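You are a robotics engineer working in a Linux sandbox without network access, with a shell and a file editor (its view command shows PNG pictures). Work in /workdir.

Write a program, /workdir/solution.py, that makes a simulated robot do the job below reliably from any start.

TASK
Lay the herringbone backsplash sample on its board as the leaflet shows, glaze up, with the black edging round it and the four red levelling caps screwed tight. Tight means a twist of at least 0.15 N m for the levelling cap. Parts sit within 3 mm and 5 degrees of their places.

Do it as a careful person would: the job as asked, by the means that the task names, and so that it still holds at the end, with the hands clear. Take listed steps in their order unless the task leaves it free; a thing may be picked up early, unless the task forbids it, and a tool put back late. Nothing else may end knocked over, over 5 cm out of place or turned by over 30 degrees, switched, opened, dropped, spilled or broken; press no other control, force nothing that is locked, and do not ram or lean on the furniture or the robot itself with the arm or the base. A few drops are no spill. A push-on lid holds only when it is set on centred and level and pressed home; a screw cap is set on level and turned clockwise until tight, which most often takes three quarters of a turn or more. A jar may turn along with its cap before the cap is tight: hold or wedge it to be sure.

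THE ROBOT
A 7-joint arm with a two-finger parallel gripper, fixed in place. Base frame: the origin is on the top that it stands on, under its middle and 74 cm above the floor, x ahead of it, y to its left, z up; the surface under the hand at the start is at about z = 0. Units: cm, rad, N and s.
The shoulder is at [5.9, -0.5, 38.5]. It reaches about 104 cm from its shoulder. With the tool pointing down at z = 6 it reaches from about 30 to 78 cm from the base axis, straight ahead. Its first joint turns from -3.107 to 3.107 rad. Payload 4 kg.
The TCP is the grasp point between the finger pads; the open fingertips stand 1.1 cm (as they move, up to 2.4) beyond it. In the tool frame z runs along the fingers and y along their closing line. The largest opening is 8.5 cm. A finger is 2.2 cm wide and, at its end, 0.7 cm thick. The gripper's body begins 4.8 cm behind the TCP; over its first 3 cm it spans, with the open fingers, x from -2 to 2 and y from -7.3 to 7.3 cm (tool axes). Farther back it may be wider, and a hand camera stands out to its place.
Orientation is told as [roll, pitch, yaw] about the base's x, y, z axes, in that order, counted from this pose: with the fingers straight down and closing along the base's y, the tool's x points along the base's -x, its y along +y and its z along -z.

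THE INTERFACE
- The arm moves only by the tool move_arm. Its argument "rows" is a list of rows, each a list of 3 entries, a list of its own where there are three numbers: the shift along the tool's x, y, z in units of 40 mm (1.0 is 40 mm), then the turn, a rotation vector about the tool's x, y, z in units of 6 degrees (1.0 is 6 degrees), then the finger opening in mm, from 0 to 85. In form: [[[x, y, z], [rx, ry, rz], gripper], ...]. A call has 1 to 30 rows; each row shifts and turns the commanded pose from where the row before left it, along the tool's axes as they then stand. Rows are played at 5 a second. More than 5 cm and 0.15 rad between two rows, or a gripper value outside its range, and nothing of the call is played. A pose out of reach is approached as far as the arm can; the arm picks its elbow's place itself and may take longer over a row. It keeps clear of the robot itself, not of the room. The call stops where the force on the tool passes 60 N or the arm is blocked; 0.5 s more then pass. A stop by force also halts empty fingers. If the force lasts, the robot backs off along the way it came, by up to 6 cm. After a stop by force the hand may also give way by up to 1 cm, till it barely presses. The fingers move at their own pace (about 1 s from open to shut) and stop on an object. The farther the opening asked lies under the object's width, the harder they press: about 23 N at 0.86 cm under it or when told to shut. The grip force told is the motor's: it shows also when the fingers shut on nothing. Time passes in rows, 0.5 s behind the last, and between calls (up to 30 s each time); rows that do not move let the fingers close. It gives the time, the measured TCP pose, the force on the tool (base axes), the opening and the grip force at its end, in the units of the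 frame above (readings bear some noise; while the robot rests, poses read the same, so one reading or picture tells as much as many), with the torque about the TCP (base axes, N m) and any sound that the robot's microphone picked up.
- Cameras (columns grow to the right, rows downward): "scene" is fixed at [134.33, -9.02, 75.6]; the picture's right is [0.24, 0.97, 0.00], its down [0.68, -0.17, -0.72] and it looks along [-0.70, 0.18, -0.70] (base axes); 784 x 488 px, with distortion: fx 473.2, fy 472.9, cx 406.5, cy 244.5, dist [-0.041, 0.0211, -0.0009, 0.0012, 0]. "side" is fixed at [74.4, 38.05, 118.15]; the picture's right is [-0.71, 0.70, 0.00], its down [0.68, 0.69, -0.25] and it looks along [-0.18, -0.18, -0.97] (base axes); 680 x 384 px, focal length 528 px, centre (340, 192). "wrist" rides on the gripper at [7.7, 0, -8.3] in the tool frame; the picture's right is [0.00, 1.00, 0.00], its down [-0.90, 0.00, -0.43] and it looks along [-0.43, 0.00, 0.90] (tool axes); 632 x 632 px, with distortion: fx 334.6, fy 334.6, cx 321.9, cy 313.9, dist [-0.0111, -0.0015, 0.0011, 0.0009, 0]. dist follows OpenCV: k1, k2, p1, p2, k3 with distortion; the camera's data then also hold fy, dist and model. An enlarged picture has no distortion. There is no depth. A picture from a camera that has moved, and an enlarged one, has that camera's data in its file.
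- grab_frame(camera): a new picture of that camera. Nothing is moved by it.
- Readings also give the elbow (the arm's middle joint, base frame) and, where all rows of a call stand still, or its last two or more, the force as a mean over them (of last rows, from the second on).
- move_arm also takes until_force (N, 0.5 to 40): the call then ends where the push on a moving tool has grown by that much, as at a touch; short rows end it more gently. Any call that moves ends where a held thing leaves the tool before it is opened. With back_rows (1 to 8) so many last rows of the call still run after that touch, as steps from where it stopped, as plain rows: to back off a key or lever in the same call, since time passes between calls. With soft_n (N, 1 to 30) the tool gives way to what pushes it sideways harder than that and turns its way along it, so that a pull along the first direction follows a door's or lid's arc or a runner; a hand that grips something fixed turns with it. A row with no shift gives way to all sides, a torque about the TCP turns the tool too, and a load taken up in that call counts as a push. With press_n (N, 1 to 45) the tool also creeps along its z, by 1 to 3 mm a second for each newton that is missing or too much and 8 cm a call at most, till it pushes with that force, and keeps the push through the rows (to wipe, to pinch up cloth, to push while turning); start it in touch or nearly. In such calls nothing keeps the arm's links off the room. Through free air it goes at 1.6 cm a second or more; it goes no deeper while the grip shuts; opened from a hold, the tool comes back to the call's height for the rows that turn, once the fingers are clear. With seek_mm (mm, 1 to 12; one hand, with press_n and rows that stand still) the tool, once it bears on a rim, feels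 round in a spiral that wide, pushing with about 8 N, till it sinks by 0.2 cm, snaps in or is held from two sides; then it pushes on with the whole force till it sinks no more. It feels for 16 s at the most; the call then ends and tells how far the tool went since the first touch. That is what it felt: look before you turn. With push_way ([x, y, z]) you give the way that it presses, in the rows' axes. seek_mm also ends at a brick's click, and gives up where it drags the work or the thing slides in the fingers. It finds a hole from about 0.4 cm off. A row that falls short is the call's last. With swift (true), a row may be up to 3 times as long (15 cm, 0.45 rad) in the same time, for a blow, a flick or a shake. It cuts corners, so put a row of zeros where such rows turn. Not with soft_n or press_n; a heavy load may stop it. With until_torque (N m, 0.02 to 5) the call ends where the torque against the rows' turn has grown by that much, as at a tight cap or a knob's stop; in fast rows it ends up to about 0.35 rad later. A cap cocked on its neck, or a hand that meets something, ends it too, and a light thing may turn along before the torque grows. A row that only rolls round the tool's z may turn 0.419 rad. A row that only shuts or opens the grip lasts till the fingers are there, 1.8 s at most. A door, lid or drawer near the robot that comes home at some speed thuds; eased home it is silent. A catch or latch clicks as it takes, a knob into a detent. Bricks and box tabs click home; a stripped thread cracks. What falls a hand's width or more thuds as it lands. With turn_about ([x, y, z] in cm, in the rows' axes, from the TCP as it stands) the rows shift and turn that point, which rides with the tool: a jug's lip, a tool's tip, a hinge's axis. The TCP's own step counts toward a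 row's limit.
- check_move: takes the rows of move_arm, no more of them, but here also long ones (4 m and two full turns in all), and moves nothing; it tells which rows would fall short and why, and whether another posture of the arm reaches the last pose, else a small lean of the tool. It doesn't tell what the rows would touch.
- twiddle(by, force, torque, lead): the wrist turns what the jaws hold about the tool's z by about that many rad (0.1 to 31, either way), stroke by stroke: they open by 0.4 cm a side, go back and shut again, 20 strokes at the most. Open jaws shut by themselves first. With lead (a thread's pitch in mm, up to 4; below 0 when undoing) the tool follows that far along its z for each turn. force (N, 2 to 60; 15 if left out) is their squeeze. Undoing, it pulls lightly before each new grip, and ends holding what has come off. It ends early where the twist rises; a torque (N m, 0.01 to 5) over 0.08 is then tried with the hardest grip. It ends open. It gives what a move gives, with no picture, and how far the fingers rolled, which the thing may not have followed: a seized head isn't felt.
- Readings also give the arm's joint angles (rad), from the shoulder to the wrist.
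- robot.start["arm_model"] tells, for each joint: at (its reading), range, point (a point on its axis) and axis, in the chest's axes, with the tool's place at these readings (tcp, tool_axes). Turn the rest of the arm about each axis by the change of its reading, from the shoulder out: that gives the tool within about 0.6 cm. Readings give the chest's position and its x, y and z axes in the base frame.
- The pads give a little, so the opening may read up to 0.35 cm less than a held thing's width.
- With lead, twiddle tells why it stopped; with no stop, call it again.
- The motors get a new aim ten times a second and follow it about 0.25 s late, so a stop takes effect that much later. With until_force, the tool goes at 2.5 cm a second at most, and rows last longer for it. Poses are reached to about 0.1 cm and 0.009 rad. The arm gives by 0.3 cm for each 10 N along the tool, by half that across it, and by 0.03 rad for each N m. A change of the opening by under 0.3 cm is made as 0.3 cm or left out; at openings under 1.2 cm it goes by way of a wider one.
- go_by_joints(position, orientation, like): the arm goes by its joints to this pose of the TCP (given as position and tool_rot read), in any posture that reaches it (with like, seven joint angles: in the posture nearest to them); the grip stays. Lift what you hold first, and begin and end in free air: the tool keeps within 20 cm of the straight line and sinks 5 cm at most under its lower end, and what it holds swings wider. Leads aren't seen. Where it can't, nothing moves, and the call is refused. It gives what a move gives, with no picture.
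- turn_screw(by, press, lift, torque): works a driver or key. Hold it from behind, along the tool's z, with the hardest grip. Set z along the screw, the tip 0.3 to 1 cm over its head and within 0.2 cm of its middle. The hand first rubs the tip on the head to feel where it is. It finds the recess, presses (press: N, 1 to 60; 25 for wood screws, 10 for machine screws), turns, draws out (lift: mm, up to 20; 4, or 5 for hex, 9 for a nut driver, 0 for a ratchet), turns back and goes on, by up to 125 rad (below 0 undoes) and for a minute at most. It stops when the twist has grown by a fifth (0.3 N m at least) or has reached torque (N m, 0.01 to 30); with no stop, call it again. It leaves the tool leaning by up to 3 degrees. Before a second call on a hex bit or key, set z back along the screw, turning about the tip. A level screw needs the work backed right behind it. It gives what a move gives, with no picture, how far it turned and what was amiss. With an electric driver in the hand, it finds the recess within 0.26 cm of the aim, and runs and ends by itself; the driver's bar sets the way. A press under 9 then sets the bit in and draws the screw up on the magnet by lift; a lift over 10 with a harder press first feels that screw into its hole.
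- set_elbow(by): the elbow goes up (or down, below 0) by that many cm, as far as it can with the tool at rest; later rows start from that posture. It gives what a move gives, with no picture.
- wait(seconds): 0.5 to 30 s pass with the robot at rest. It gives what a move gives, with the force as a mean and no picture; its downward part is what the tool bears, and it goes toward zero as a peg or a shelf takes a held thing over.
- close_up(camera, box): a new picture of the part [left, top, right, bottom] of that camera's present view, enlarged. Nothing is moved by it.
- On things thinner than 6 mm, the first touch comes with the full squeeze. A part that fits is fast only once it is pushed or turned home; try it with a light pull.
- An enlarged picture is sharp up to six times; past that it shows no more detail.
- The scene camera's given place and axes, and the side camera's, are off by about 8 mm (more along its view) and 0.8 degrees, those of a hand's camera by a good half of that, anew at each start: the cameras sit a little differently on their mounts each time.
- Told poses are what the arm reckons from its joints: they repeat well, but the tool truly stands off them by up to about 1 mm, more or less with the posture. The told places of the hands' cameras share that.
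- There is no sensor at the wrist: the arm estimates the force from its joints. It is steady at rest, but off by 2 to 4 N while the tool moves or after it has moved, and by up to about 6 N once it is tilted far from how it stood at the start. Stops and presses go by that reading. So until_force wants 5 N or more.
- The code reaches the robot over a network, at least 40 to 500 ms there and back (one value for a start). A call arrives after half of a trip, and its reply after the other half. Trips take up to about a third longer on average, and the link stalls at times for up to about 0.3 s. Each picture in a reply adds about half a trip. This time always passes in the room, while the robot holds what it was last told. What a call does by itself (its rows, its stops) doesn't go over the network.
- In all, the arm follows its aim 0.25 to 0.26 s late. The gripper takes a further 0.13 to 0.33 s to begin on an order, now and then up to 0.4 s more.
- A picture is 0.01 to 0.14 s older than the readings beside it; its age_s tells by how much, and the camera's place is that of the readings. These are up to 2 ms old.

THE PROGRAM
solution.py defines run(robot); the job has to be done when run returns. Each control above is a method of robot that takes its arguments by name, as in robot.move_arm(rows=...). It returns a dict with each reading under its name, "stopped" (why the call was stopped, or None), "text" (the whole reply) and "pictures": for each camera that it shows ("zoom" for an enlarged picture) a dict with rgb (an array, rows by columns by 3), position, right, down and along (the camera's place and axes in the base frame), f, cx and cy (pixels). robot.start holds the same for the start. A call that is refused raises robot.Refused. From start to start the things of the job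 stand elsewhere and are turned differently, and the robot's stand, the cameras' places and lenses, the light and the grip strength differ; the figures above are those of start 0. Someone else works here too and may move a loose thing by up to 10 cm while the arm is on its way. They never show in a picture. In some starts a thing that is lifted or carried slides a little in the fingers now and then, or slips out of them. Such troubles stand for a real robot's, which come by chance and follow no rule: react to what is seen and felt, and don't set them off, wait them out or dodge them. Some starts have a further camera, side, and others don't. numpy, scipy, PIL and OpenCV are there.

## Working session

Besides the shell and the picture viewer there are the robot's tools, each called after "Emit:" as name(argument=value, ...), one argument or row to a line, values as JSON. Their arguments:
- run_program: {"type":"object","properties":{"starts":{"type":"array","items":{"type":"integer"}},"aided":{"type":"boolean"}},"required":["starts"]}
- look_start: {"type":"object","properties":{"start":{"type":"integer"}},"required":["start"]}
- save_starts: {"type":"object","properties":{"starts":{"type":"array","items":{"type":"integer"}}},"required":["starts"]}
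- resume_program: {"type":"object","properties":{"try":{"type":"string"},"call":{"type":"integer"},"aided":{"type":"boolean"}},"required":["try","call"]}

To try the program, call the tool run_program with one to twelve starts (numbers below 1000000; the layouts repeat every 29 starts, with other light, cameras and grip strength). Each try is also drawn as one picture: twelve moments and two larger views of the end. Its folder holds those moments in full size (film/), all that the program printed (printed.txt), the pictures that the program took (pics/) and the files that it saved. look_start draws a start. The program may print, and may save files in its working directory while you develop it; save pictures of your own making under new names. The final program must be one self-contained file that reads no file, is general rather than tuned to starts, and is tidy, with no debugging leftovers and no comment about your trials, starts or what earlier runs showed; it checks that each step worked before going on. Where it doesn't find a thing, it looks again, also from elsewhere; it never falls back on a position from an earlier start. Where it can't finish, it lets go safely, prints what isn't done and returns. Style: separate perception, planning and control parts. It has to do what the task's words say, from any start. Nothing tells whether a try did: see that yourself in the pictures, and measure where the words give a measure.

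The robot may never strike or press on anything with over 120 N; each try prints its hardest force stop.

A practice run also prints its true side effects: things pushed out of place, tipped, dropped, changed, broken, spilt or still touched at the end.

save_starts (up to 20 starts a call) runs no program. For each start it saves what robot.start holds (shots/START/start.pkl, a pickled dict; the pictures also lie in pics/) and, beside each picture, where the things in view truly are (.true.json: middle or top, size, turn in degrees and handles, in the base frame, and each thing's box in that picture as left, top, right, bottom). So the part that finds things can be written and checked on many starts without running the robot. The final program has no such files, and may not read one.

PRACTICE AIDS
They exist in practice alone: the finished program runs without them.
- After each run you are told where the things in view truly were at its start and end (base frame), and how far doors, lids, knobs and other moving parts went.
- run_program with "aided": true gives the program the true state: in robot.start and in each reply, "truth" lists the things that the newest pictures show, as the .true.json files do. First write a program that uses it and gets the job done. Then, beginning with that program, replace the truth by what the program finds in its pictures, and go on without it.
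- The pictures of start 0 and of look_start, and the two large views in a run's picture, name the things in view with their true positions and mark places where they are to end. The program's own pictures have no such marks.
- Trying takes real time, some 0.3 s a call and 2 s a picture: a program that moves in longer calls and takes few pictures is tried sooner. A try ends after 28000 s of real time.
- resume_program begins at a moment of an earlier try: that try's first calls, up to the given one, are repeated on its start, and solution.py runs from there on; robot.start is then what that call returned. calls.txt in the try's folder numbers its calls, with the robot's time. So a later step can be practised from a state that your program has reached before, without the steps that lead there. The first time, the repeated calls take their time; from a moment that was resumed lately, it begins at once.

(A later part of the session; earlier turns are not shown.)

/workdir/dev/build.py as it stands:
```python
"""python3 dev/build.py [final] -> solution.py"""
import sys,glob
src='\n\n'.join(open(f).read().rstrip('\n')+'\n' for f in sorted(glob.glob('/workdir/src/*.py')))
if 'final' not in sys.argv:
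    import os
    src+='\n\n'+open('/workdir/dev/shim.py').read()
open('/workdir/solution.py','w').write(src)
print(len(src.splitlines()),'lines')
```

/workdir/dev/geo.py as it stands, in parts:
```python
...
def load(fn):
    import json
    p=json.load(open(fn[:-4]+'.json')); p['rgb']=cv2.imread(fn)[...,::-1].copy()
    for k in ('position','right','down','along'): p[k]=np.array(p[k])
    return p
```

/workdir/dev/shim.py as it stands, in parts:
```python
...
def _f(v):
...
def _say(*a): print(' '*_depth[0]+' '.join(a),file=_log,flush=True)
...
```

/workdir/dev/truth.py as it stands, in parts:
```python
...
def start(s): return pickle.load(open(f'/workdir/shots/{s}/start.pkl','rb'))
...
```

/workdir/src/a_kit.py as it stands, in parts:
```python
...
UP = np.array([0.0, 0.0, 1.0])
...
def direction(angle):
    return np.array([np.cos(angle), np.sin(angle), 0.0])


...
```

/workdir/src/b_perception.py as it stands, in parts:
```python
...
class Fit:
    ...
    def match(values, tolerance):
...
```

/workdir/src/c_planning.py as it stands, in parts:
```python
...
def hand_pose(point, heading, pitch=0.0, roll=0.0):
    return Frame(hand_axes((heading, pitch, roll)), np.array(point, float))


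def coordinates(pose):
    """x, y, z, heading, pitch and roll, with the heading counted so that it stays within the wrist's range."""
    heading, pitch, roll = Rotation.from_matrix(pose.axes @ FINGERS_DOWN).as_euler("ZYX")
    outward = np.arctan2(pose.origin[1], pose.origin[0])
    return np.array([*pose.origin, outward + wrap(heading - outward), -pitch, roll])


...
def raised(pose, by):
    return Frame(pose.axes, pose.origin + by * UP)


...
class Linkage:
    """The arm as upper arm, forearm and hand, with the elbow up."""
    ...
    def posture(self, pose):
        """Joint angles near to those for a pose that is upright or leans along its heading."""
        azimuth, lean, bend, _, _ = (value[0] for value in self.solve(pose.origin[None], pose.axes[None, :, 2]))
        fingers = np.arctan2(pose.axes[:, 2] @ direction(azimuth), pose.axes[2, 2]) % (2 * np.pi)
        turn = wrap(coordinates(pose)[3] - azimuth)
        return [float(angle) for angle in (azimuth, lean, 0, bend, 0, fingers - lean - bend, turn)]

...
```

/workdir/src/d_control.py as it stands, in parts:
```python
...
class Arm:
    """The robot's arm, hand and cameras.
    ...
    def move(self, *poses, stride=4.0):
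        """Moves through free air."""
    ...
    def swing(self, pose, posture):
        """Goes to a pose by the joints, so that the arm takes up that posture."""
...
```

```bash
cd /workdir
grep -n '^ *!' runs/015_start1170/log.txt | head -8 | cut -c1-150; n=$(grep -n '^ *!' runs/015_start1170/log.txt | head -1 | cut -d: -f1); sed -n "$((n-28)),$((n+16))p" runs/015_start1170/log.txt | grep -v truth | cut -c1-210
```

```text
176:  ! check the part does not sit in its place
177: ! carry the part does not sit in its place
343: ! measure a move was stopped: it fell short
347: ! measure a move was stopped: it fell short
351: ! measure a move was stopped: it fell short
355: ! measure a move was stopped: it fell short
359: ! measure a move was stopped: it fell short
363: ! measure a move was stopped: it fell short
 = next_move  -> LAY white tile(69.20 -29.95 0.00|-171.1) hold<-2.10 0.00 2.39 h3.14 p-0.00 r0.00> o6.3 -> (57.28 28.15 1.60|-134.9) c4.0 
 > carry  LAY white tile(69.20 -29.95 0.00|-171.1) hold<-2.10 0.00 2.39 h3.14 p-0.00 r0.00> o6.3 -> (57.28 28.15 1.60|-134.9) c4.0
  > pick  LAY white tile(69.20 -29.95 0.00|-171.1) hold<-2.10 0.00 2.39 h3.14 p-0.00 r0.00> o6.3 -> (57.28 28.15 1.60|-134.9) c4.0
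   #64 move_ t137 <71.26 -29.66 7.42 h0.16 p-0.00 r-0.00> F[-3.5, -2.3, -1.0] M0.03 w8.52 q3 -0.14 q7 0.55  
   #65 move_ t138 <71.27 -29.65 7.42 h0.16 p-0.00 r-0.00> F[-4.1, -0.3, -2.4] M-0.07 w6.32 q3 -0.14 q7 0.55  
   #66 move_ t141 <71.29 -29.69 2.37 h0.16 p-0.00 r-0.00> F[-2.6, -1.6, -2.0] M0.10 w6.32 q3 -0.13 q7 0.55  
   #67 move_ t143 <71.27 -29.69 2.38 h0.16 p-0.00 r-0.00> F[-3.5, -1.5, -0.7] M0.11 w4.92 q3 -0.13 q7 0.55  
  > hover  LAY white tile(69.20 -29.95 0.00|-171.1) hold<-2.10 0.00 2.39 h3.14 p-0.00 r0.00> o6.3 -> (57.28 28.15 1.60|-134.9) c4.0
   #68 move_ t144 <71.27 -29.67 7.39 h0.16 p-0.00 r-0.00> F[-2.6, -0.4, -4.3] M-0.04 w4.92 q3 -0.14 q7 0.55  
   #69 move_ t150 <58.96 29.31 7.21 h0.79 p-0.01 r-0.01> F[-2.1, 0.1, -3.4] M-0.18 w4.92 q3 -0.15 q7 0.16  
   #70 pic wrist w4.92
   = fit_part view70 white tile (57.44 27.82 4.83|-134.8 lean0.006) [0.300, 0.030, 0.020, 0.002, 0.004, 0.003] [0] -> Fit(57.40 27.82 4.84|-134.9 lean0.010) s1.00/0.50 
   = fit_part view70 white tile (57.44 27.82 4.83|-134.8 lean0.006) [1.500, 0.100, 0.400, 0.020, 0.200, 0.020] [0, 2, 4] -> Fit(57.39 27.85 4.61|-135.0 lean0.067) s1.00/0.50 
   = fit_part view70 white tile (57.44 27.82 4.83|-134.8 lean0.006) [4.000, 0.100, 0.400, 0.020, 0.200, 0.020] [0, 2, 4] -> Fit(57.70 28.14 4.86|-134.7 lean0.044) s0.30/0.56 
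    = fit_board view70 (57.31 20.58 0.00|135.1) 0.500 -> Fit(57.22 20.61 0.00|135.2) s1.00/0.55 
   = board_is_at  -> True 
  > set_down  LAY white tile(69.20 -29.95 0.00|-171.1) hold<-2.10 0.00 2.39 h3.14 p-0.00 r0.00> o6.3 -> (57.28 28.15 1.60|-134.9) c4.0
   #71 move_ t151 <59.00 29.44 7.16 h0.79 p0.00 r0.00> F[-5.6, 0.9, -2.1] M-0.04 w4.92 q3 -0.16 q7 0.17  
   #72 move_ t154 <58.86 29.70 4.80 h0.79 p0.01 r0.00> F[-4.1, 1.5, -2.2] M0.11 w4.92 q3 -0.15 q7 0.16  
   #73 move_ t155 <58.86 29.69 4.81 h0.79 p0.01 r0.00> F[-4.1, 1.6, -1.6] M0.09 w5.72 q3 -0.15 q7 0.16  
  > check  white tile(57.28 28.15 1.60|-134.9) white tile at (5.4, -5.4) on the board
   > touch  white tile(57.28 28.15 1.60|-134.9) white tile at (5.4, -5.4) on the board 0.000
    #74 move_ t156 <58.85 29.64 7.51 h0.79 p0.01 r0.00> F[-3.2, -0.5, -1.7] M-0.24 w5.72 q3 -0.16 q7 0.16  
    #75 move_ t157 <57.29 28.26 7.45 h0.79 p0.00 r0.01> F[-3.0, -0.2, 0.2] M-0.11 w5.72 q3 -0.16 q7 0.16  
    #76 move_ t159 <57.34 28.25 7.50 h0.79 p-0.00 r0.00> F[-3.4, 0.7, -1.6] M-0.15 w2.40 q3 -0.16 q7 0.16  
    #77 move_ t162 <57.41 28.26 5.37 h0.79 p-0.00 r0.00> F[-1.7, -2.0, -0.9] M0.07 w2.40 q3 -0.16 q7 0.16 stopped in row 11: the force on the tool changed by as much as was asked; the commanded pose now lies on
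   = touch -> 0.387 
  ! check the part does not sit in its place
 ! carry the part does not sit in its place
 > measure  white tile(57.28 28.15 1.60|-134.9)* <57.41 28.26 5.37 h0.79 p-0.00 r0.00>
  > trace  white tile(57.28 28.15 1.60|-134.9)* <57.41 28.26 5.37 h0.79 p-0.00 r0.00>
   #78 move_ t163 <57.29 28.23 7.52 h0.79 p0.00 r0.00> F[-2.6, 0.4, -1.6] M-0.14 w2.40 q3 -0.16 q7 0.16  
   #79 move_ t164 <56.77 27.70 17.06 h0.79 p-0.00 r-0.01> F[-4.1, -0.3, -1.2] M-0.09 w2.40 q3 -0.18 q7 0.17  
   #80 move_ t166 <56.79 27.72 17.11 h0.79 p-0.00 r-0.01> F[-2.8, 0.5, -2.3] M-0.18 w8.52 q3 -0.18 q7 0.17  
   #81 pic wrist w8.52
   #82 move_ t169 <57.53 27.68 17.06 h1.98 p0.00 r0.00> F[-3.0, -1.0, -0.8] M-0.17 w8.52 q3 -0.47 q7 1.20  
   #83 set_e t171 <57.53 27.69 17.10 h1.98 p0.00 r0.00> F[-1.3, -0.4, -0.1] M-0.01 w8.52 q3 -0.14 q7 1.41  
   #84 pic wrist w8.52
   = find_stray  -> (57.42 28.30 1.92|44.9 lean0.080) [2.9s]
  = trace -> True [3.0s]
 = measure -> True [3.0s]
 = next_move  -> NUDGE white tile(57.42 28.30 1.92|44.9 lean0.080)* holdNone o0.0 -> (57.29 28.22 1.60|-134.9) c0.0 
```

```bash
cd /workdir; cat > dev/brief.py <<'EOF'
"""condensed log of runs"""
import sys,re
for run in sys.argv[1:]:
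    L=open(f'/workdir/runs/{run}/log.txt').read().split('\n'); out=[]; n='0'; t='0'; last=None
    for l in L:
        s=l.strip(); m=re.match(r'#(\d+) \w+ t(\d+)',s)
        if m: n,t=m[1],m[2]
        if s.startswith('> lay'): out.append('\n#%s t%s %s:'%(n,t,re.sub(r' on the board|levelling ','',s[6:]).strip()))
        elif s.startswith('> slide'): out.append('S')
        elif s.startswith('> carry'): out.append('L' if ' LAY ' in s else 'M')
        elif s.startswith('> nudge'): out.append('NUDGE#'+n)
        elif s.startswith('> sweep'): out.append('SWEEP')
        elif s.startswith('> trace'): out.append('TRACE#'+n)
        elif s.startswith('> put_back'): out.append('PUTBACK')
        elif s.startswith('= touch'): out.append(s.split('->')[1].strip()[:5])
        elif s.startswith('= twist'): out.append('tw'+s.split('->')[1].strip()[:4])
        elif s.startswith('!'):
            msg=s.split(' ',2)[2]
            if msg!=last: out.append('!#%s[%s]'%(n,msg[:70]))
            last=msg; continue
        elif s.startswith(('gone','new','moved')) and (s[0]!='m'): out.append('{'+s.split('|')[0]+')}')
        elif s.startswith('= is_in_place') and s.endswith('False'): out.append('DOUBT(%s)'%s[14:].split('|')[0])
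        elif s.startswith('= board_is_at') and s.endswith('False'): out.append('BOARD?')
        elif s.startswith('= find_stray'): out.append('stray'+s.split('->')[1])
        elif s.startswith('= calibrate'): out.append('cal'+s.split('->')[1])
        elif 'left the tool' in s: out.append('SLIP#'+n)
        if s.startswith('>'): last=None
    txt=' '.join(out)
    rows=txt.split('\n')
    if '-a' not in sys.argv: rows=[r for i,r in enumerate(rows) if i==0 or not re.fullmatch(r'#\d+ t\d+ [^:]*: ([SM] )*L( -?0\.[01]\d*)+ ?',r)]
    print('==',run,'t'+t,'\n'.join(r[:900] for r in rows))
EOF
sed -i 's/^for run in sys.argv\[1:\]:/for run in [a for a in sys.argv[1:] if a[0]!="-"]:/' dev/brief.py; python3 dev/brief.py -a 015_start1180 015_start1172
```

```text
== 015_start1180 t1447 SWEEP cal [[0.099, -0.451, 0.253, 0.001, -0.008, -0.004], (58.76 16.39 0.00|-136.5), 170] 
#26 t46 white tile at (-10.8, 0.0): L SLIP#35 !#35[a move was stopped: stopped in row 5: the held thing left the tool; th] PUTBACK !#36[a move was stopped: stopped in row 5: the held thing left the tool; th] TRACE#36 stray (78.88 -0.66 0.02|130.1 lean0.009) [3.4s] L -0.00 
#56 t106 white tile at (5.4, -5.4): S {gone green half tile(44.82 25.70 -0.00)} L SLIP#73 !#73[a move was stopped: stopped in row 5: the held thing left the tool; th] PUTBACK !#74[a move was stopped: stopped in row 5: the held thing left the tool; th] TRACE#74 stray (76.95 2.46 0.00|132.7 lean0.009) [3.3s] L 0.037 
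#93 t174 white half tile at (0.0, -8.1): {new green half tile(44.78 25.65 -0.00)} {new short edging(33.30 40.00 0.00)} {gone short edging(33.28 40.03 0.00)} L -0.00 
#114 t206 white tile at (-5.4, 5.4): S {new white tile(73.20 -21.80 0.00)} {gone white tile(72.66 -22.40 0.00)} {gone levelling cap(22.29 43.30 -0.00)} {gone short edging(32.79 34.41 0.00)} {gone short edging(33.30 40.00 0.00)} L SLIP#136 !#136[a move was stopped: stopped in row 6: the held thing left the tool; th] PUTBACK !#137[a move was stopped: stopped in row 6: the held thing left the tool; th] TRACE#137 stray (70.99 -11.70 0.56|133.9 lean0.157) [3.7s] L 0.007 
#156 t277 white tile at (10.8, 0.0): S L 0.027 
#184 t326 white half tile at (0.0, 8.1): {new short edging(32.69 34.46 0.00)} L SLIP#193 !#193[a move was stopped: stopped in row 5: the held thing left the tool; th] PUTBACK !#194[a move was stopped: stopped in row 5: the held thing left the tool; th] TRACE#194 stray (45.16 25.33 -0.67|46.0 lean0.018) [3.3s] {new short edging(33.31 40.04 0.00)} {new white half tile(36.38 30.48 0.00)} L 0.007 
#219 t382 green tile at (-8.1, -8.1): {gone green half tile(44.83 25.70 -0.00)} {gone green half tile(44.82 25.69 -0.00)} L 0.027 
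#236 t412 green tile at (-2.7, -2.7): L 0.017 
#254 t442 green half tile at (10.8, -8.1): L 0.007 
#275 t471 green tile at (2.7, 2.7): L SLIP#283 !#283[a move was stopped: stopped in row 5: the held thing left the tool; th] PUTBACK !#284[a move was stopped: stopped in row 5: the held thing left the tool; th] TRACE#284 stray (65.08 -12.56 -0.05|124.1 lean0.061) [2.5s] L 0.017 
#304 t515 green tile at (8.1, 8.1): S L 0.017 
#330 t559 green half tile at (-10.8, 8.1): SWEEP L 0.037 
#369 t624 long edging at (0.0, 11.8): L -0.02 -0.03 
#389 t658 short edging at (-14.4, 0.2): L -0.02 -0.02 
#410 t692 short edging at (14.4, 0.2): L -0.03 -0.01 
#434 t735 cap at (-8.1, 5.4): L twNone twNone twNone tw2.19 tw0.01 tw0.00 0.037 
#460 t910 cap at (8.1, 5.4): L twNone twNone twNone tw0.71 twNone tw0.01 0.027 
#485 t1083 cap at (-8.1, -5.4): L twNone twNone twNone tw1.72 tw0.01 tw0.00 0.027 
#510 t1259 cap at (8.1, -5.4): M L twNone twNone twNone tw1.06 tw0.01 tw0.00 0.037
== 015_start1172 t1256 SWEEP cal [[-0.312, -0.053, -0.147, -0.006, -0.006, 0.002], (50.87 5.91 -0.00|90.7), 180] 
#25 t46 white tile at (-10.8, 0.0): L 0.017 
#42 t91 white tile at (5.4, -5.4): L 0.007 
#61 t122 white half tile at (0.0, -8.1): {gone green half tile(36.05 31.34 -0.00)} L 0.027 
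#82 t152 white tile at (-5.4, 5.4): L 0.007 
#99 t179 white tile at (10.8, 0.0): L 0.027 
#118 t215 white half tile at (0.0, 8.1): {new green half tile(35.90 31.32 -0.00)} L 0.007 
#139 t246 green tile at (-8.1, -8.1): L 0.027 
#156 t273 green tile at (-2.7, -2.7): L 0.007 
#174 t303 green half tile at (10.8, -8.1): L 0.027 
#196 t337 green tile at (2.7, 2.7): L 0.027 
#213 t365 green tile at (8.1, 8.1): L 0.007 
#231 t399 green half tile at (-10.8, 8.1): L 0.007 
#252 t432 long edging at (0.0, 11.8): L 0.007 -0.01 
#272 t468 short edging at (-14.4, 0.2): L -0.02 -0.01 
#293 t504 short edging at (14.4, 0.2): L -0.00 0.017 
#317 t542 cap at (-8.1, 5.4): L twNone twNone twNone tw0.69 twNone tw0.01 0.027 
#342 t713 cap at (8.1, 5.4): L twNone twNone twNone tw0.54 twNone tw0.00 0.037 
#367 t886 cap at (-8.1, -5.4): L twNone twNone twNone tw0.85 tw0.01 tw0.00 0.027 
#392 t1062 cap at (8.1, -5.4): M L twNone twNone twNone tw1.27 tw0.01 tw0.00 0.017
```

```bash
cd /workdir; sed -n 318,352p runs/015_start1170/log.txt | grep -v truth | cut -c1-190; echo; sed -n 188,200p runs/015_start1170/log.txt | grep -v truth | cut -c1-130; echo; grep -B4 -A1 "left the tool" runs/015_start1180/log.txt | grep "#" | cut -c1-110 | head -40
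```

```text
   #142 move_ t278 <71.01 -29.50 7.51 h0.23 p-0.01 r0.00> F[-4.4, 0.7, -2.0] M0.01 w4.88 q3 0.56 q7 -2.34  
   #143 move_ t283 <58.52 14.74 7.42 h0.79 p-0.01 r0.00> F[-2.7, 0.3, -4.2] M-0.05 w4.88 q3 0.48 q7 -2.18  
   #144 pic wrist w4.88
   = fit_part view144 white tile (57.00 13.23 5.03|-134.5 lean0.006) [0.300, 0.030, 0.020, 0.002, 0.004, 0.003] [0] -> Fit(57.17 13.43 5.03|-134.5 lean0.006) s1.00/0.28 
   = fit_part view144 white tile (57.00 13.23 5.03|-134.5 lean0.006) [1.500, 0.100, 0.400, 0.020, 0.200, 0.020] [0, 2, 4] -> Fit(57.15 13.42 5.00|-134.8 lean0.007) s1.00/0.28 
   = fit_part view144 white tile (57.00 13.23 5.03|-134.5 lean0.006) [4.000, 0.100, 0.400, 0.020, 0.200, 0.020] [0, 2, 4] -> Fit(57.17 13.44 5.02|-134.8 lean0.002) s1.00/0.28 
    = fit_board view144 (57.29 20.62 0.00|135.1) 0.500 -> Fit(57.34 20.58 0.00|135.1) s1.00/0.17 
   = board_is_at  -> True 
  > set_down  LAY white tile(68.90 -30.08 -0.00|-167.0) hold<-2.10 0.00 2.39 h3.14 p-0.00 r0.00> o6.3 -> (57.28 13.01 1.60|-134.9) c4.3
   #145 move_ t284 <58.45 14.51 7.15 h0.79 p0.00 r-0.00> F[-1.2, -0.1, -3.0] M0.00 w4.88 q3 0.48 q7 -2.17  
   #146 move_ t286 <58.61 14.26 4.80 h0.78 p0.00 r-0.00> F[-2.8, -1.2, -2.5] M-0.02 w4.88 q3 0.47 q7 -2.15  
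   #147 move_ t288 <58.64 14.26 4.79 h0.79 p0.00 r-0.00> F[-3.1, -1.3, -1.8] M-0.04 w5.72 q3 0.47 q7 -2.15  
  > check  white tile(57.28 13.01 1.60|-134.9) white tile at (-5.4, 5.4) on the board
   > touch  white tile(57.28 13.01 1.60|-134.9) white tile at (-5.4, 5.4) on the board 0.000
    #148 move_ t289 <58.62 14.28 7.52 h0.79 p0.00 r-0.00> F[-3.8, -1.6, -1.4] M-0.12 w5.72 q3 0.50 q7 -2.16  
    #149 move_ t290 <57.30 13.04 7.55 h0.79 p0.00 r-0.00> F[-2.3, 0.4, -0.9] M-0.08 w5.72 q3 0.48 q7 -2.13  
    #150 move_ t292 <57.30 13.05 7.56 h0.78 p0.00 r-0.00> F[-2.4, 0.3, -1.1] M-0.09 w2.40 q3 0.48 q7 -2.14  
    #151 move_ t295 <57.27 13.01 4.99 h0.78 p0.00 r0.00> F[-4.8, -0.2, 0.4] M0.12 w2.40 q3 0.46 q7 -2.11 stopped in row 12: the force on the tool changed by as much as was asked; the command
   = touch -> 0.007 
> lay  white tile at (10.8, 0.0) on the board
 = next_move  -> SHIFT green tile(74.54 -1.26 -0.00|124.5) hold<0.00 0.00 2.39 h-3.14 p-0.00 r0.00> o6.3 -> (64.54 -27.26 0.00|124.5) c178.8 
 > measure  green tile(74.54 -1.26 -0.00|124.5) <74.54 -1.26 2.39 h-0.97 p-0.00 r0.00>
  #152 move_ t297 <57.31 13.02 7.51 h0.79 p0.00 r-0.00> F[-2.1, -0.1, 0.5] M0.00 w2.40 q3 0.49 q7 -2.12  
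  #153 move_ t300 <69.07 3.79 10.59 h-0.48 p0.01 r-0.00> F[-2.3, 0.7, -0.9] M-0.07 w2.40 q3 1.49 q7 -3.06  
 ! measure a move was stopped: it fell short
 = next_move  -> SHIFT green tile(74.54 -1.26 -0.00|124.5) hold<0.00 0.00 2.39 h-3.14 p-0.00 r0.00> o6.3 -> (64.54 -27.26 0.00|124.5) c178.8 
 > measure  green tile(74.54 -1.26 -0.00|124.5) <74.54 -1.26 2.39 h-0.97 p-0.00 r0.00>
  #154 move_ t302 <69.10 3.69 10.62 h-0.49 p0.01 r0.00> F[-3.2, -1.1, -1.0] M-0.12 w2.40 q3 1.64 q7 -3.06  
 ! measure a move was stopped: it fell short
 = next_move  -> SHIFT green tile(74.54 -1.26 -0.00|124.5) hold<0.00 0.00 2.39 h-3.14 p-0.00 r0.00> o6.3 -> (64.54 -27.26 0.00|124.5) c178.8 
 > measure  green tile(74.54 -1.26 -0.00|124.5) <74.54 -1.26 2.39 h-0.97 p-0.00 r0.00>
  #155 move_ t303 <69.09 3.68 10.63 h-0.49 p0.01 r0.00> F[-3.3, -1.1, -0.9] M-0.13 w2.40 q3 1.64 q7 -3.06  
 ! measure a move was stopped: it fell short
 = next_move  -> SHIFT green tile(74.54 -1.26 -0.00|124.5) hold<0.00 0.00 2.39 h-3.14 p-0.00 r0.00> o6.3 -> (64.54 -27.26 0.00|124.5) c178.8 

   #84 pic wrist w8.52
   = find_stray  -> (57.42 28.30 1.92|44.9 lean0.080) [2.9s]
  = trace -> True [3.0s]
 = measure -> True [3.0s]
 = next_move  -> NUDGE white tile(57.42 28.30 1.92|44.9 lean0.080)* holdNone o0.0 -> (57.29 28.22 1.60|-134.9) c0.0 
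 > nudge  white tile(57.42 28.30 1.92|44.9 lean0.080)* white tile at (5.4, -5.4) on the board [(-0.02 -0.31 0.00|0.2), (-0.00 0.28
  > touch  white tile(57.42 28.30 1.92|44.9 lean0.080)* white tile at (5.4, -5.4) on the board 0.000
   #85 move_ t176 <57.35 28.30 7.46 h2.36 p-0.00 r0.00> F[-4.0, 0.2, -2.9] M-0.13 w8.52 q3 -0.22 q7 1.68  
   #86 move_ t178 <57.35 28.29 7.47 h2.36 p-0.00 r0.00> F[-3.7, 0.2, -2.6] M-0.14 w2.36 q3 -0.22 q7 1.68  
   #87 move_ t180 <57.45 28.36 5.39 h2.36 p-0.00 r-0.00> F[-3.0, -0.8, 0.0] M-0.10 w2.36 q3 -0.21 q7 1.68 stopped in row 11: the f
  = touch -> 0.407 
  #88 move_ t181 <57.42 28.35 5.37 h2.36 p-0.00 r-0.01> F[-2.0, -1.1, 4.7] M-0.12 w2.36 q3 -0.22 q7 1.68  
  #89 move_ t182 <57.55 28.49 5.35 h2.36 p-0.00 r-0.01> F[-1.3, -3.3, 5.7] M-0.03 w2.40 q3 -0.21 q7 1.67  

   #32 move_ t66 <77.82 1.37 7.48 h-0.85 p-0.00 r0.00> F[0.2, -1.7, -0.9] M0.21 w6.32 q3 0.40 q7 -0.77  
   #33 move_ t69 <77.43 1.35 1.97 h-0.85 p-0.00 r-0.00> F[-1.1, -0.2, 1.4] M-0.05 w6.32 q3 0.39 q7 -0.77  
   #34 move_ t71 <77.49 1.45 2.15 h-0.86 p-0.00 r-0.01> F[-1.4, 0.5, 2.2] M-0.09 w4.93 q3 0.39 q7 -0.78  
   #35 move_ t72 <77.44 1.41 6.22 h-0.86 p-0.00 r-0.01> F[0.2, -0.2, -0.5] M-0.14 w3.43 q3 0.39 q7 -0.78 stopp
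   #36 move_ t74 <77.47 1.41 6.26 h-0.86 p-0.00 r-0.01> F[-0.3, -0.1, -0.7] M-0.09 w5.71 q3 0.39 q7 -0.78  
   #70 move_ t135 <78.28 1.52 7.45 h-0.66 p-0.00 r0.00> F[-0.6, 0.5, -1.6] M0.02 w6.29 q3 0.30 q7 -0.62  
   #71 move_ t138 <78.27 1.47 2.31 h-0.66 p-0.01 r0.00> F[0.0, -0.1, 0.0] M-0.03 w6.29 q3 0.30 q7 -0.62  
   #72 move_ t139 <78.24 1.48 2.46 h-0.66 p-0.01 r0.00> F[0.2, 0.4, 0.1] M0.05 w4.93 q3 0.30 q7 -0.62  
   #73 move_ t141 <78.31 1.48 7.50 h-0.66 p-0.00 r0.00> F[0.4, 1.3, -1.3] M-0.04 w3.40 q3 0.30 q7 -0.62 stoppe
   #74 move_ t142 <78.30 1.48 7.51 h-0.66 p-0.00 r0.00> F[0.5, 1.2, -1.1] M-0.03 w5.68 q3 0.30 q7 -0.62  
   #133 move_ t239 <71.17 -20.81 1.96 h-0.47 p0.00 r0.00> F[-1.0, 0.6, 0.9] M0.01 w6.29 q3 0.17 q7 -0.08  
   #134 move_ t240 <71.25 -20.74 2.13 h-0.47 p0.01 r-0.00> F[-0.8, 2.5, 3.7] M-0.14 w4.93 q3 0.17 q7 -0.09  
   #135 move_ t242 <71.05 -20.81 7.08 h-0.47 p0.00 r-0.00> F[0.6, -0.6, -0.1] M0.01 w4.93 q3 0.17 q7 -0.09  
   #136 move_ t244 <68.66 -5.75 7.38 h-0.61 p-0.00 r0.00> F[0.9, -0.3, -1.5] M0.09 w3.40 q3 0.22 q7 -0.37 stop
   #137 move_ t245 <68.66 -5.71 7.37 h-0.61 p-0.00 r0.00> F[0.2, -0.1, -0.7] M0.09 w5.68 q3 0.22 q7 -0.37  
   #190 move_ t335 <36.15 30.40 7.46 h0.77 p-0.00 r0.00> F[-0.2, -1.2, 0.3] M0.07 w6.32 q3 -0.11 q7 -0.20  
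   #191 move_ t338 <36.11 30.43 2.36 h0.77 p-0.01 r0.00> F[-0.4, -0.2, 0.8] M0.06 w6.32 q3 -0.08 q7 -0.21  
   #192 move_ t339 <36.11 30.43 2.38 h0.77 p-0.00 r0.00> F[-0.4, -0.8, 2.5] M0.06 w4.90 q3 -0.08 q7 -0.21  
   #193 move_ t340 <36.06 30.42 7.53 h0.77 p-0.00 r0.00> F[0.7, 0.8, -1.5] M-0.05 w3.43 q3 -0.11 q7 -0.20 stop
   #194 move_ t342 <36.07 30.43 7.53 h0.77 p-0.00 r0.00> F[0.7, 0.7, -1.7] M-0.05 w5.71 q3 -0.11 q7 -0.20  
   #280 move_ t476 <65.07 -12.61 7.52 h-0.99 p0.00 r-0.00> F[0.0, -0.9, -0.3] M0.02 w6.32 q3 0.24 q7 -0.59  
   #281 move_ t479 <65.13 -12.59 2.47 h-0.99 p0.00 r-0.00> F[-0.4, -0.5, -0.5] M0.09 w6.32 q3 0.23 q7 -0.59  
   #282 move_ t481 <65.11 -12.58 2.47 h-0.99 p0.00 r-0.00> F[-0.9, 0.4, -0.6] M0.11 w4.93 q3 0.23 q7 -0.59  
   #283 move_ t482 <65.08 -12.58 6.97 h-0.99 p0.00 r-0.00> F[0.1, 0.5, -3.1] M0.05 w3.43 q3 0.24 q7 -0.59 stop
   #284 move_ t483 <65.11 -12.58 6.96 h-0.99 p0.00 r-0.00> F[0.0, 0.6, -2.7] M-0.01 w5.71 q3 0.24 q7 -0.59  
```

```bash
cd /workdir; grep -E "twidd" runs/015_start1172/log.txt | cut -c1-170 | head -12; grep -E "^(fingers rolled|strokes|stopped: |sound|heard)" runs/015_start1172/texts.txt | grep -v "force on" | head -18 | tr '\n' ';'; cut -d: -f1 runs/015_start1180/texts.txt | sed 's/#[0-9]* //; s/row [0-9]*/row/' | sort | uniq -c
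```

```text
    #330 twidd t624 <45.55 -2.22 6.16 h2.45 p0.00 r-0.01> F[-0.3, 0.1, 0.7] M0.15 w3.91 q3 0.75 q7 -2.68  
    #331 twidd t638 <45.49 -2.21 6.18 h2.61 p-0.00 r-0.01> F[0.1, -0.8, 0.3] M-0.10 w3.96 q3 0.73 q7 -2.55  
    #332 twidd t651 <45.53 -2.21 6.17 h2.57 p-0.00 r-0.00> F[0.3, 0.2, 0.4] M0.15 w4.01 q3 0.74 q7 -2.59  
    #333 twidd t675 <45.56 -2.23 6.15 h-0.24 p0.00 r0.01> F[-0.6, 0.3, -0.7] M0.09 w3.96 q3 0.01 q7 -0.13 the twist at the wrist rose to the torque asked for 
    #334 twidd t690 <45.57 -2.22 6.10 h-0.68 p-0.00 r0.00> F[-0.3, -0.1, 0.3] M0.13 w4.03 q3 0.10 q7 -0.38  
    #335 twidd t703 <45.53 -2.18 6.09 h-0.79 p-0.00 r0.00> F[-0.1, -0.2, 1.4] M-0.02 w4.01 q3 0.12 q7 -0.45 the twist at the wrist rose to the torque asked for 
    #355 twidd t797 <45.43 13.95 5.94 h2.80 p-0.02 r0.00> F[-0.6, 0.4, 1.1] M-0.06 w3.91 q3 0.75 q7 -2.81  
    #356 twidd t810 <45.38 14.03 5.89 h3.07 p-0.02 r0.00> F[-1.1, 0.1, 0.6] M-0.01 w3.96 q3 0.70 q7 -2.58  
    #357 twidd t824 <45.34 14.01 5.89 h3.03 p-0.02 r0.01> F[-1.2, 0.2, 1.1] M0.02 w4.03 q3 0.71 q7 -2.61  
    #358 twidd t848 <45.27 13.98 5.89 h0.28 p0.01 r-0.01> F[0.7, -0.7, 0.1] M0.00 w3.91 q3 -0.03 q7 -0.16 the twist at the wrist rose to the torque asked for 
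    #359 twidd t863 <45.32 13.96 5.87 h-0.52 p0.01 r0.00> F[-0.8, 0.3, 1.6] M0.08 w3.96 q3 0.12 q7 -0.63  
    #360 twidd t875 <45.40 13.95 5.88 h-0.51 p0.01 r0.00> F[-0.6, 0.0, 1.4] M-0.09 w4.03 q3 0.12 q7 -0.62 the twist at the wrist rose to the torque asked for 
fingers rolled: 16.406;strokes: 6;fingers rolled: 0.803;strokes: 1;fingers rolled: 0.995;strokes: 1;fingers rolled: 0.698;strokes: 2;stopped: the twist at the wrist rose to the torque asked for;fingers rolled: 0.803;strokes: 2;fingers rolled: 0.017;strokes: 2;stopped: the twist at the wrist rose to the torque asked for;fingers rolled: 16.581;strokes: 6;fingers rolled: 0.803;strokes: 1;     73 chest axes
     73 chest position
     73 contact_force
     73 elbow
     24 fingers rolled
     73 gripper_force
     73 gripper_width
     73 joint angles
     35 joints allow a turn about the tool's z of
     24 mean force
     73 moment
      5 out of reach, approached as far as the arm can
     73 position
     11 stopped
     35 stopped in row
     24 strokes
     73 time
     73 tool_rot
```

```bash
cd /workdir; grep -E "^ *#(1[0-4][0-9]) [ms]" runs/015_start1170/log.txt | sed 's/F\[.*\] M[-0-9.]* //' | cut -c1-90 | sed -n 8,36p; grep -E "^#|joint angles" runs/015_start1170/texts.txt | paste - - | cut -c1-110 | head -30 | tail -18; python3 - <<'EOF'
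import pickle
s=pickle.load(open('shots/0/start.pkl','rb')); print(s['arm_model']['range'])
EOF
grep -B12 "out of reach" runs/015_start1180/texts.txt | grep -E "^#|out of|joint ang" | cut -c1-200
```

```text
   #109 move_ t216 <63.00 26.37 7.22 h0.79 p-0.00 r0.01> w4.88 q3 0.11 q7 0.44  
   #110 move_ t219 <62.95 26.33 4.82 h0.79 p-0.00 r0.01> w4.88 q3 0.11 q7 0.45  
   #111 move_ t220 <62.95 26.33 4.82 h0.79 p-0.00 r0.01> w5.80 q3 0.11 q7 0.45  
    #112 move_ t222 <62.90 26.33 7.56 h0.79 p-0.00 r0.01> w5.80 q3 0.11 q7 0.44  
    #113 move_ t222 <62.98 26.37 7.55 h0.79 p-0.00 r0.01> w5.80 q3 0.11 q7 0.44  
    #114 move_ t224 <62.98 26.37 7.53 h0.79 p-0.00 r0.01> w2.40 q3 0.11 q7 0.44  
    #115 move_ t227 <62.99 26.38 5.02 h0.79 p-0.00 r0.01> w2.36 q3 0.10 q7 0.44 stopped in
  #116 move_ t229 <63.00 26.34 7.51 h0.79 p-0.00 r0.01> w2.40 q3 0.10 q7 0.44  
  #117 move_ t230 <57.71 20.36 20.24 h0.33 p0.00 r0.00> w2.40 q3 0.22 q7 0.10  
  #118 move_ t232 <57.76 20.35 20.22 h0.33 p0.00 r0.00> w8.52 q3 0.22 q7 0.10  
  #120 move_ t237 <81.37 17.90 8.04 h-0.82 p0.71 r-0.00> w8.52 q3 0.96 q7 -1.32  
  #121 set_e t239 <81.41 17.97 8.08 h-0.82 p0.71 r-0.00> w8.52 q3 0.45 q7 -1.53  
   #123 move_ t242 <85.77 13.24 7.48 h-0.82 p0.82 r-0.00> w8.52 q3 0.51 q7 -1.54  
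   #124 move_ t244 <85.77 13.29 7.51 h-0.82 p0.82 r0.00> w6.32 q3 0.51 q7 -1.54  
   #125 move_ t247 <85.76 13.23 2.38 h-0.82 p0.82 r-0.00> w6.32 q3 0.52 q7 -1.57  
   #126 move_ t248 <85.76 13.25 2.40 h-0.82 p0.82 r0.00> w4.88 q3 0.52 q7 -1.57  
   #127 move_ t250 <85.77 13.34 7.50 h-0.82 p0.82 r-0.00> w4.88 q3 0.52 q7 -1.54  
   #128 move_ t256 <67.35 -30.42 7.52 h0.23 p0.82 r0.00> w4.88 q3 -0.39 q7 -0.76  
   #130 move_ t257 <67.30 -30.44 7.26 h0.22 p0.82 r0.00> w4.88 q3 -0.40 q7 -0.74  
   #131 move_ t260 <67.28 -30.51 2.52 h0.22 p0.82 r0.00> w4.88 q3 -0.43 q7 -0.60  
   #132 move_ t262 <67.29 -30.48 2.54 h0.22 p0.82 r0.00> w5.72 q3 -0.43 q7 -0.60  
  #133 move_ t263 <67.22 -30.44 7.56 h0.23 p0.82 r-0.00> w5.72 q3 -0.41 q7 -0.74  
  #134 move_ t266 <67.25 -30.48 11.72 h0.22 p-0.00 r-0.00> w5.72 q3 0.70 q7 -2.19  
  #135 set_e t267 <67.24 -30.47 11.76 h0.22 p0.00 r0.00> w5.72 q3 0.40 q7 -2.29  
  #136 move_ t269 <67.24 -30.47 11.74 h0.22 p0.00 r0.00> w8.52 q3 0.40 q7 -2.29  
   #138 move_ t270 <70.99 -29.58 7.46 h0.23 p-0.01 r-0.00> w8.52 q3 0.53 q7 -2.35  
   #139 move_ t272 <70.98 -29.55 7.45 h0.23 p-0.01 r0.00> w6.32 q3 0.53 q7 -2.35  
   #140 move_ t275 <70.99 -29.61 2.33 h0.23 p-0.01 r0.00> w6.32 q3 0.54 q7 -2.35  
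   #141 move_ t276 <70.96 -29.62 2.40 h0.23 p-0.01 r-0.00> w4.88 q3 0.54 q7 -2.35  
#10 time: 18.4	joint angles: [0.415, 0.031, 0.166, 1.803, -0.007, 1.108, 0.019]
#12 time: 21.0	joint angles: [0.012, 0.14, 0.024, 1.789, -0.016, 0.716, 0.017]
#14 time: 23.4	joint angles: [-0.175, 0.03, 0.188, 1.806, -0.009, 1.105, 0.019]
#16 time: 26.1	joint angles: [-0.689, 0.141, 0.016, 1.784, -0.007, 0.723, 0.009]
#18 time: 28.4	joint angles: [-1.019, 0.033, 0.126, 1.801, -0.009, 1.107, 0.017]
#24 time: 47.3	joint angles: [0.229, 0.857, -0.244, 1.466, 0.251, 0.846, 1.079]
#43 time: 95.4	joint angles: [0.195, 1.103, -0.031, 1.225, 0.033, 0.815, 0.565]
#46 time: 104.8	joint angles: [0.346, 1.312, 0.37, 0.738, 0.188, 0.901, -1.281]
#61 time: 133.8	joint angles: [-0.506, 1.213, -0.154, 0.716, 0.15, 1.225, 0.56]
#77 time: 161.8	joint angles: [0.417, 1.075, -0.157, 1.3, 0.19, 0.78, 0.161]
#83 time: 170.9	joint angles: [0.414, 0.885, -0.145, 1.274, 0.131, 0.991, 1.405]
#87 time: 180.5	joint angles: [0.391, 1.082, -0.215, 1.297, 0.269, 0.789, 1.676]
#97 time: 197.6	joint angles: [0.565, 1.072, 0.126, 1.307, -0.157, 0.775, 0.391]
#115 time: 227.2	joint angles: [0.475, 1.152, 0.105, 1.094, -0.127, 0.906, 0.44]
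#121 time: 239.2	joint angles: [0.599, 1.422, 0.447, 0.62, 0.302, 0.99, -1.532]
#135 time: 267.3	joint angles: [-0.339, 1.206, 0.401, 0.754, 2.744, -1.237, -2.295]
#151 time: 294.6	joint angles: [0.517, 1.023, 0.463, 1.566, 2.51, -0.703, -2.112]
#178 time: 342.8	joint angles: [0.679, 0.824, 0.569, 1.391, 2.672, -1.063, -2.831]
[[-3.05433, 3.05433], [-2.19911, 2.19911], [-3.05433, 3.05433], [0.03491, 2.53073], [-3.05433, 3.05433], [-2.04204, 2.04204], [-3.05433, 3.05433]]
#24 time: 42.8
joint angles: [0.192, 0.859, -0.154, 1.44, 0.154, 0.853, 1.164]
out of reach, approached as far as the arm can: row 1
#29 time: 64.2
joint angles: [0.072, 1.375, 0.41, 0.339, -0.405, 1.461, -0.791]
out of reach, approached as far as the arm can: row 1
#168 time: 303.1
joint angles: [0.119, 1.227, 0.269, 0.682, -0.267, 1.255, -0.873]
out of reach, approached as far as the arm can: row 1
#199 time: 348.2
joint angles: [0.503, 0.644, -0.4, 1.887, 0.379, 0.682, 0.841]
out of reach, approached as far as the arm can: row 1
#437 time: 740.5
joint angles: [0.639, 1.107, 0.023, 0.88, -0.024, 1.15, 1.473]
out of reach, approached as far as the arm can: row 1
```

```bash
cd /workdir; cat > dev/extra.py <<'EOF'
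def run(robot):
    start=dict(robot.start); import pickle
    if 'arm_model' not in start: start['arm_model']=pickle.load(open('/workdir/shots/10/start.pkl','rb'))['arm_model']
    if 'wrist' not in start.get('pictures',{}): robot.start['pictures']=robot.grab_frame(camera='wrist')['pictures']
    arm=Arm(robot); L=Linkage(start); arm.opening=2.4
    def q(): _say(str(arm.reading['joint angles']))
    q(); arm.move(raised(arm.aim,4)); p=arm.aim
    arm.move(hand_pose(p.origin*[1,1,0]+40*UP,coordinates(p)[3])); q()
    az=np.arctan2(p.origin[1],p.origin[0]-L.shoulder[0])
    for r,z,pitch in ((50,42,0.5),(58,46,0.8),(62,50,1.0),(64,54,1.2)):
        pose=hand_pose(L.shoulder*[1,1,0]+r*direction(az)+z*UP,az,pitch); _say('try',str((r,z,pitch)),_f(np.array(L.posture(pose))))
        try:
            arm.swing(pose,L.posture(pose)); q()
            if arm.reading['joint angles'][5]>0: break
        except Hindered as e: _say(str(e))
    pose=hand_pose(L.shoulder*[1,1,0]+50*direction(az)+42*UP,az,0.3)
    arm.swing(pose,L.posture(pose)); q()
EOF
python3 dev/build.py
```

```text
2006 lines
```

Emit:
resume_program(
  try="015_start1170",
  call=151,
)

```text
start 1170: the program ran to its end; ended at 310 s after 5 calls; force stops 0; side effects: none; picture: runs/016_start1170/film.png
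truly, at the start (base frame, cm): tile sample board middle [56.7, 19.9, 2.1], turned 135.0 degrees; white half tile middle [51.0, 46.7, 0.5], turned 124.0 degrees; white tile middle [87.0, 12.0, 0.5], turned 133.0 degrees; white tile middle [97.5, 0.3, 0.5], turned -33.0 degrees; white tile middle [79.2, 8.3, 0.5], turned 132.0 degrees; white tile middle [87.3, -2.0, 0.5], turned 129.0 degrees; white half tile middle [35.2, 39.5, 0.5], turned 46.0 degrees; green tile middle [74.6, -1.2, 0.5], turned 125.0 degrees; green half tile middle [41.7, 35.3, 0.5], turned 139.0 degrees; green tile middle [86.6, -12.8, 0.5], turned 125.0 degrees; green tile middle [67.4, -7.6, 0.5], turned -44.0 degrees; green half tile middle [28.4, 22.0, 0.5], turned -72.0 degrees; green tile middle [74.0, -21.2, 0.5], turned 16.0 degrees; short black edging middle [33.0, 47.6, 0.8], turned 135.0 degrees; short black edging middle [35.5, 55.3, 0.8], turned 137.0 degrees; long black edging middle [22.2, 53.4, 0.8], turned 146.0 degrees
truly, at the end (base frame, cm): tile sample board middle [56.7, 19.9, 2.1], turned 135.0 degrees; white half tile middle [51.0, 46.7, 0.5], turned 124.0 degrees; white tile middle [57.4, 12.9, 2.1], turned -135.0 degrees; white tile middle [97.5, 0.3, 0.5], turned -33.0 degrees; white tile middle [65.0, 13.0, 2.1], turned -135.0 degrees; white tile middle [57.3, 28.2, 2.1], turned -134.0 degrees; white half tile middle [63.1, 26.3, 2.1], turned 46.0 degrees; green tile middle [74.6, -1.2, 0.5], turned 125.0 degrees; green half tile middle [41.7, 35.3, 0.5], turned 139.0 degrees; green tile middle [86.6, -12.8, 0.5], turned 125.0 degrees; green tile middle [67.4, -7.6, 0.5], turned -44.0 degrees; green half tile middle [28.4, 22.0, 0.5], turned -72.0 degrees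; green tile middle [74.0, -21.2, 0.5], turned 16.0 degrees; short black edging middle [33.0, 47.6, 0.8], turned 135.0 degrees; short black edging middle [35.5, 55.3, 0.8], turned 137.0 degrees; long black edging middle [22.2, 53.4, 0.8], turned 146.0 degrees
```

```bash
cd /workdir; cat runs/016*/log.txt | cut -c1-400; tail -3 runs/016*/printed.txt
```

```text
[0.517, 1.023, 0.463, 1.566, 2.51, -0.703, -2.112]
#1 move_ t296 <57.34 13.00 9.05 h0.79 p0.00 r-0.00> F[-1.5, -1.7, -0.5] M0.00 w2.40 q3 0.51 q7 -2.13  
#2 move_ t298 <57.31 13.07 40.12 h0.78 p-0.00 r-0.01> F[-2.8, 0.1, -2.0] M-0.07 w2.40 q3 0.70 q7 -2.34  
[0.616, 0.592, 0.7, 1.159, 2.78, -1.508, -2.344]
try (50, 42, 0.5) [0.247, 0.136, 0.0, 1.792, 0.0, 0.713, 0.0]
#3 go_by t308 <54.50 12.25 42.02 h0.24 p0.50 r-0.00> F[-3.1, -1.2, -2.1] M-0.19 w2.40 q3 -0.05 q7 -0.02  
[0.206, 0.14, -0.047, 1.787, 0.019, 0.719, -0.019]
#4 go_by t310 <54.50 12.22 41.98 h0.25 p0.30 r-0.00> F[-3.2, 0.1, -2.0] M-0.02 w2.40 q3 -0.04 q7 -0.01  
[0.211, 0.251, -0.044, 1.566, 0.016, 1.026, -0.007]
```

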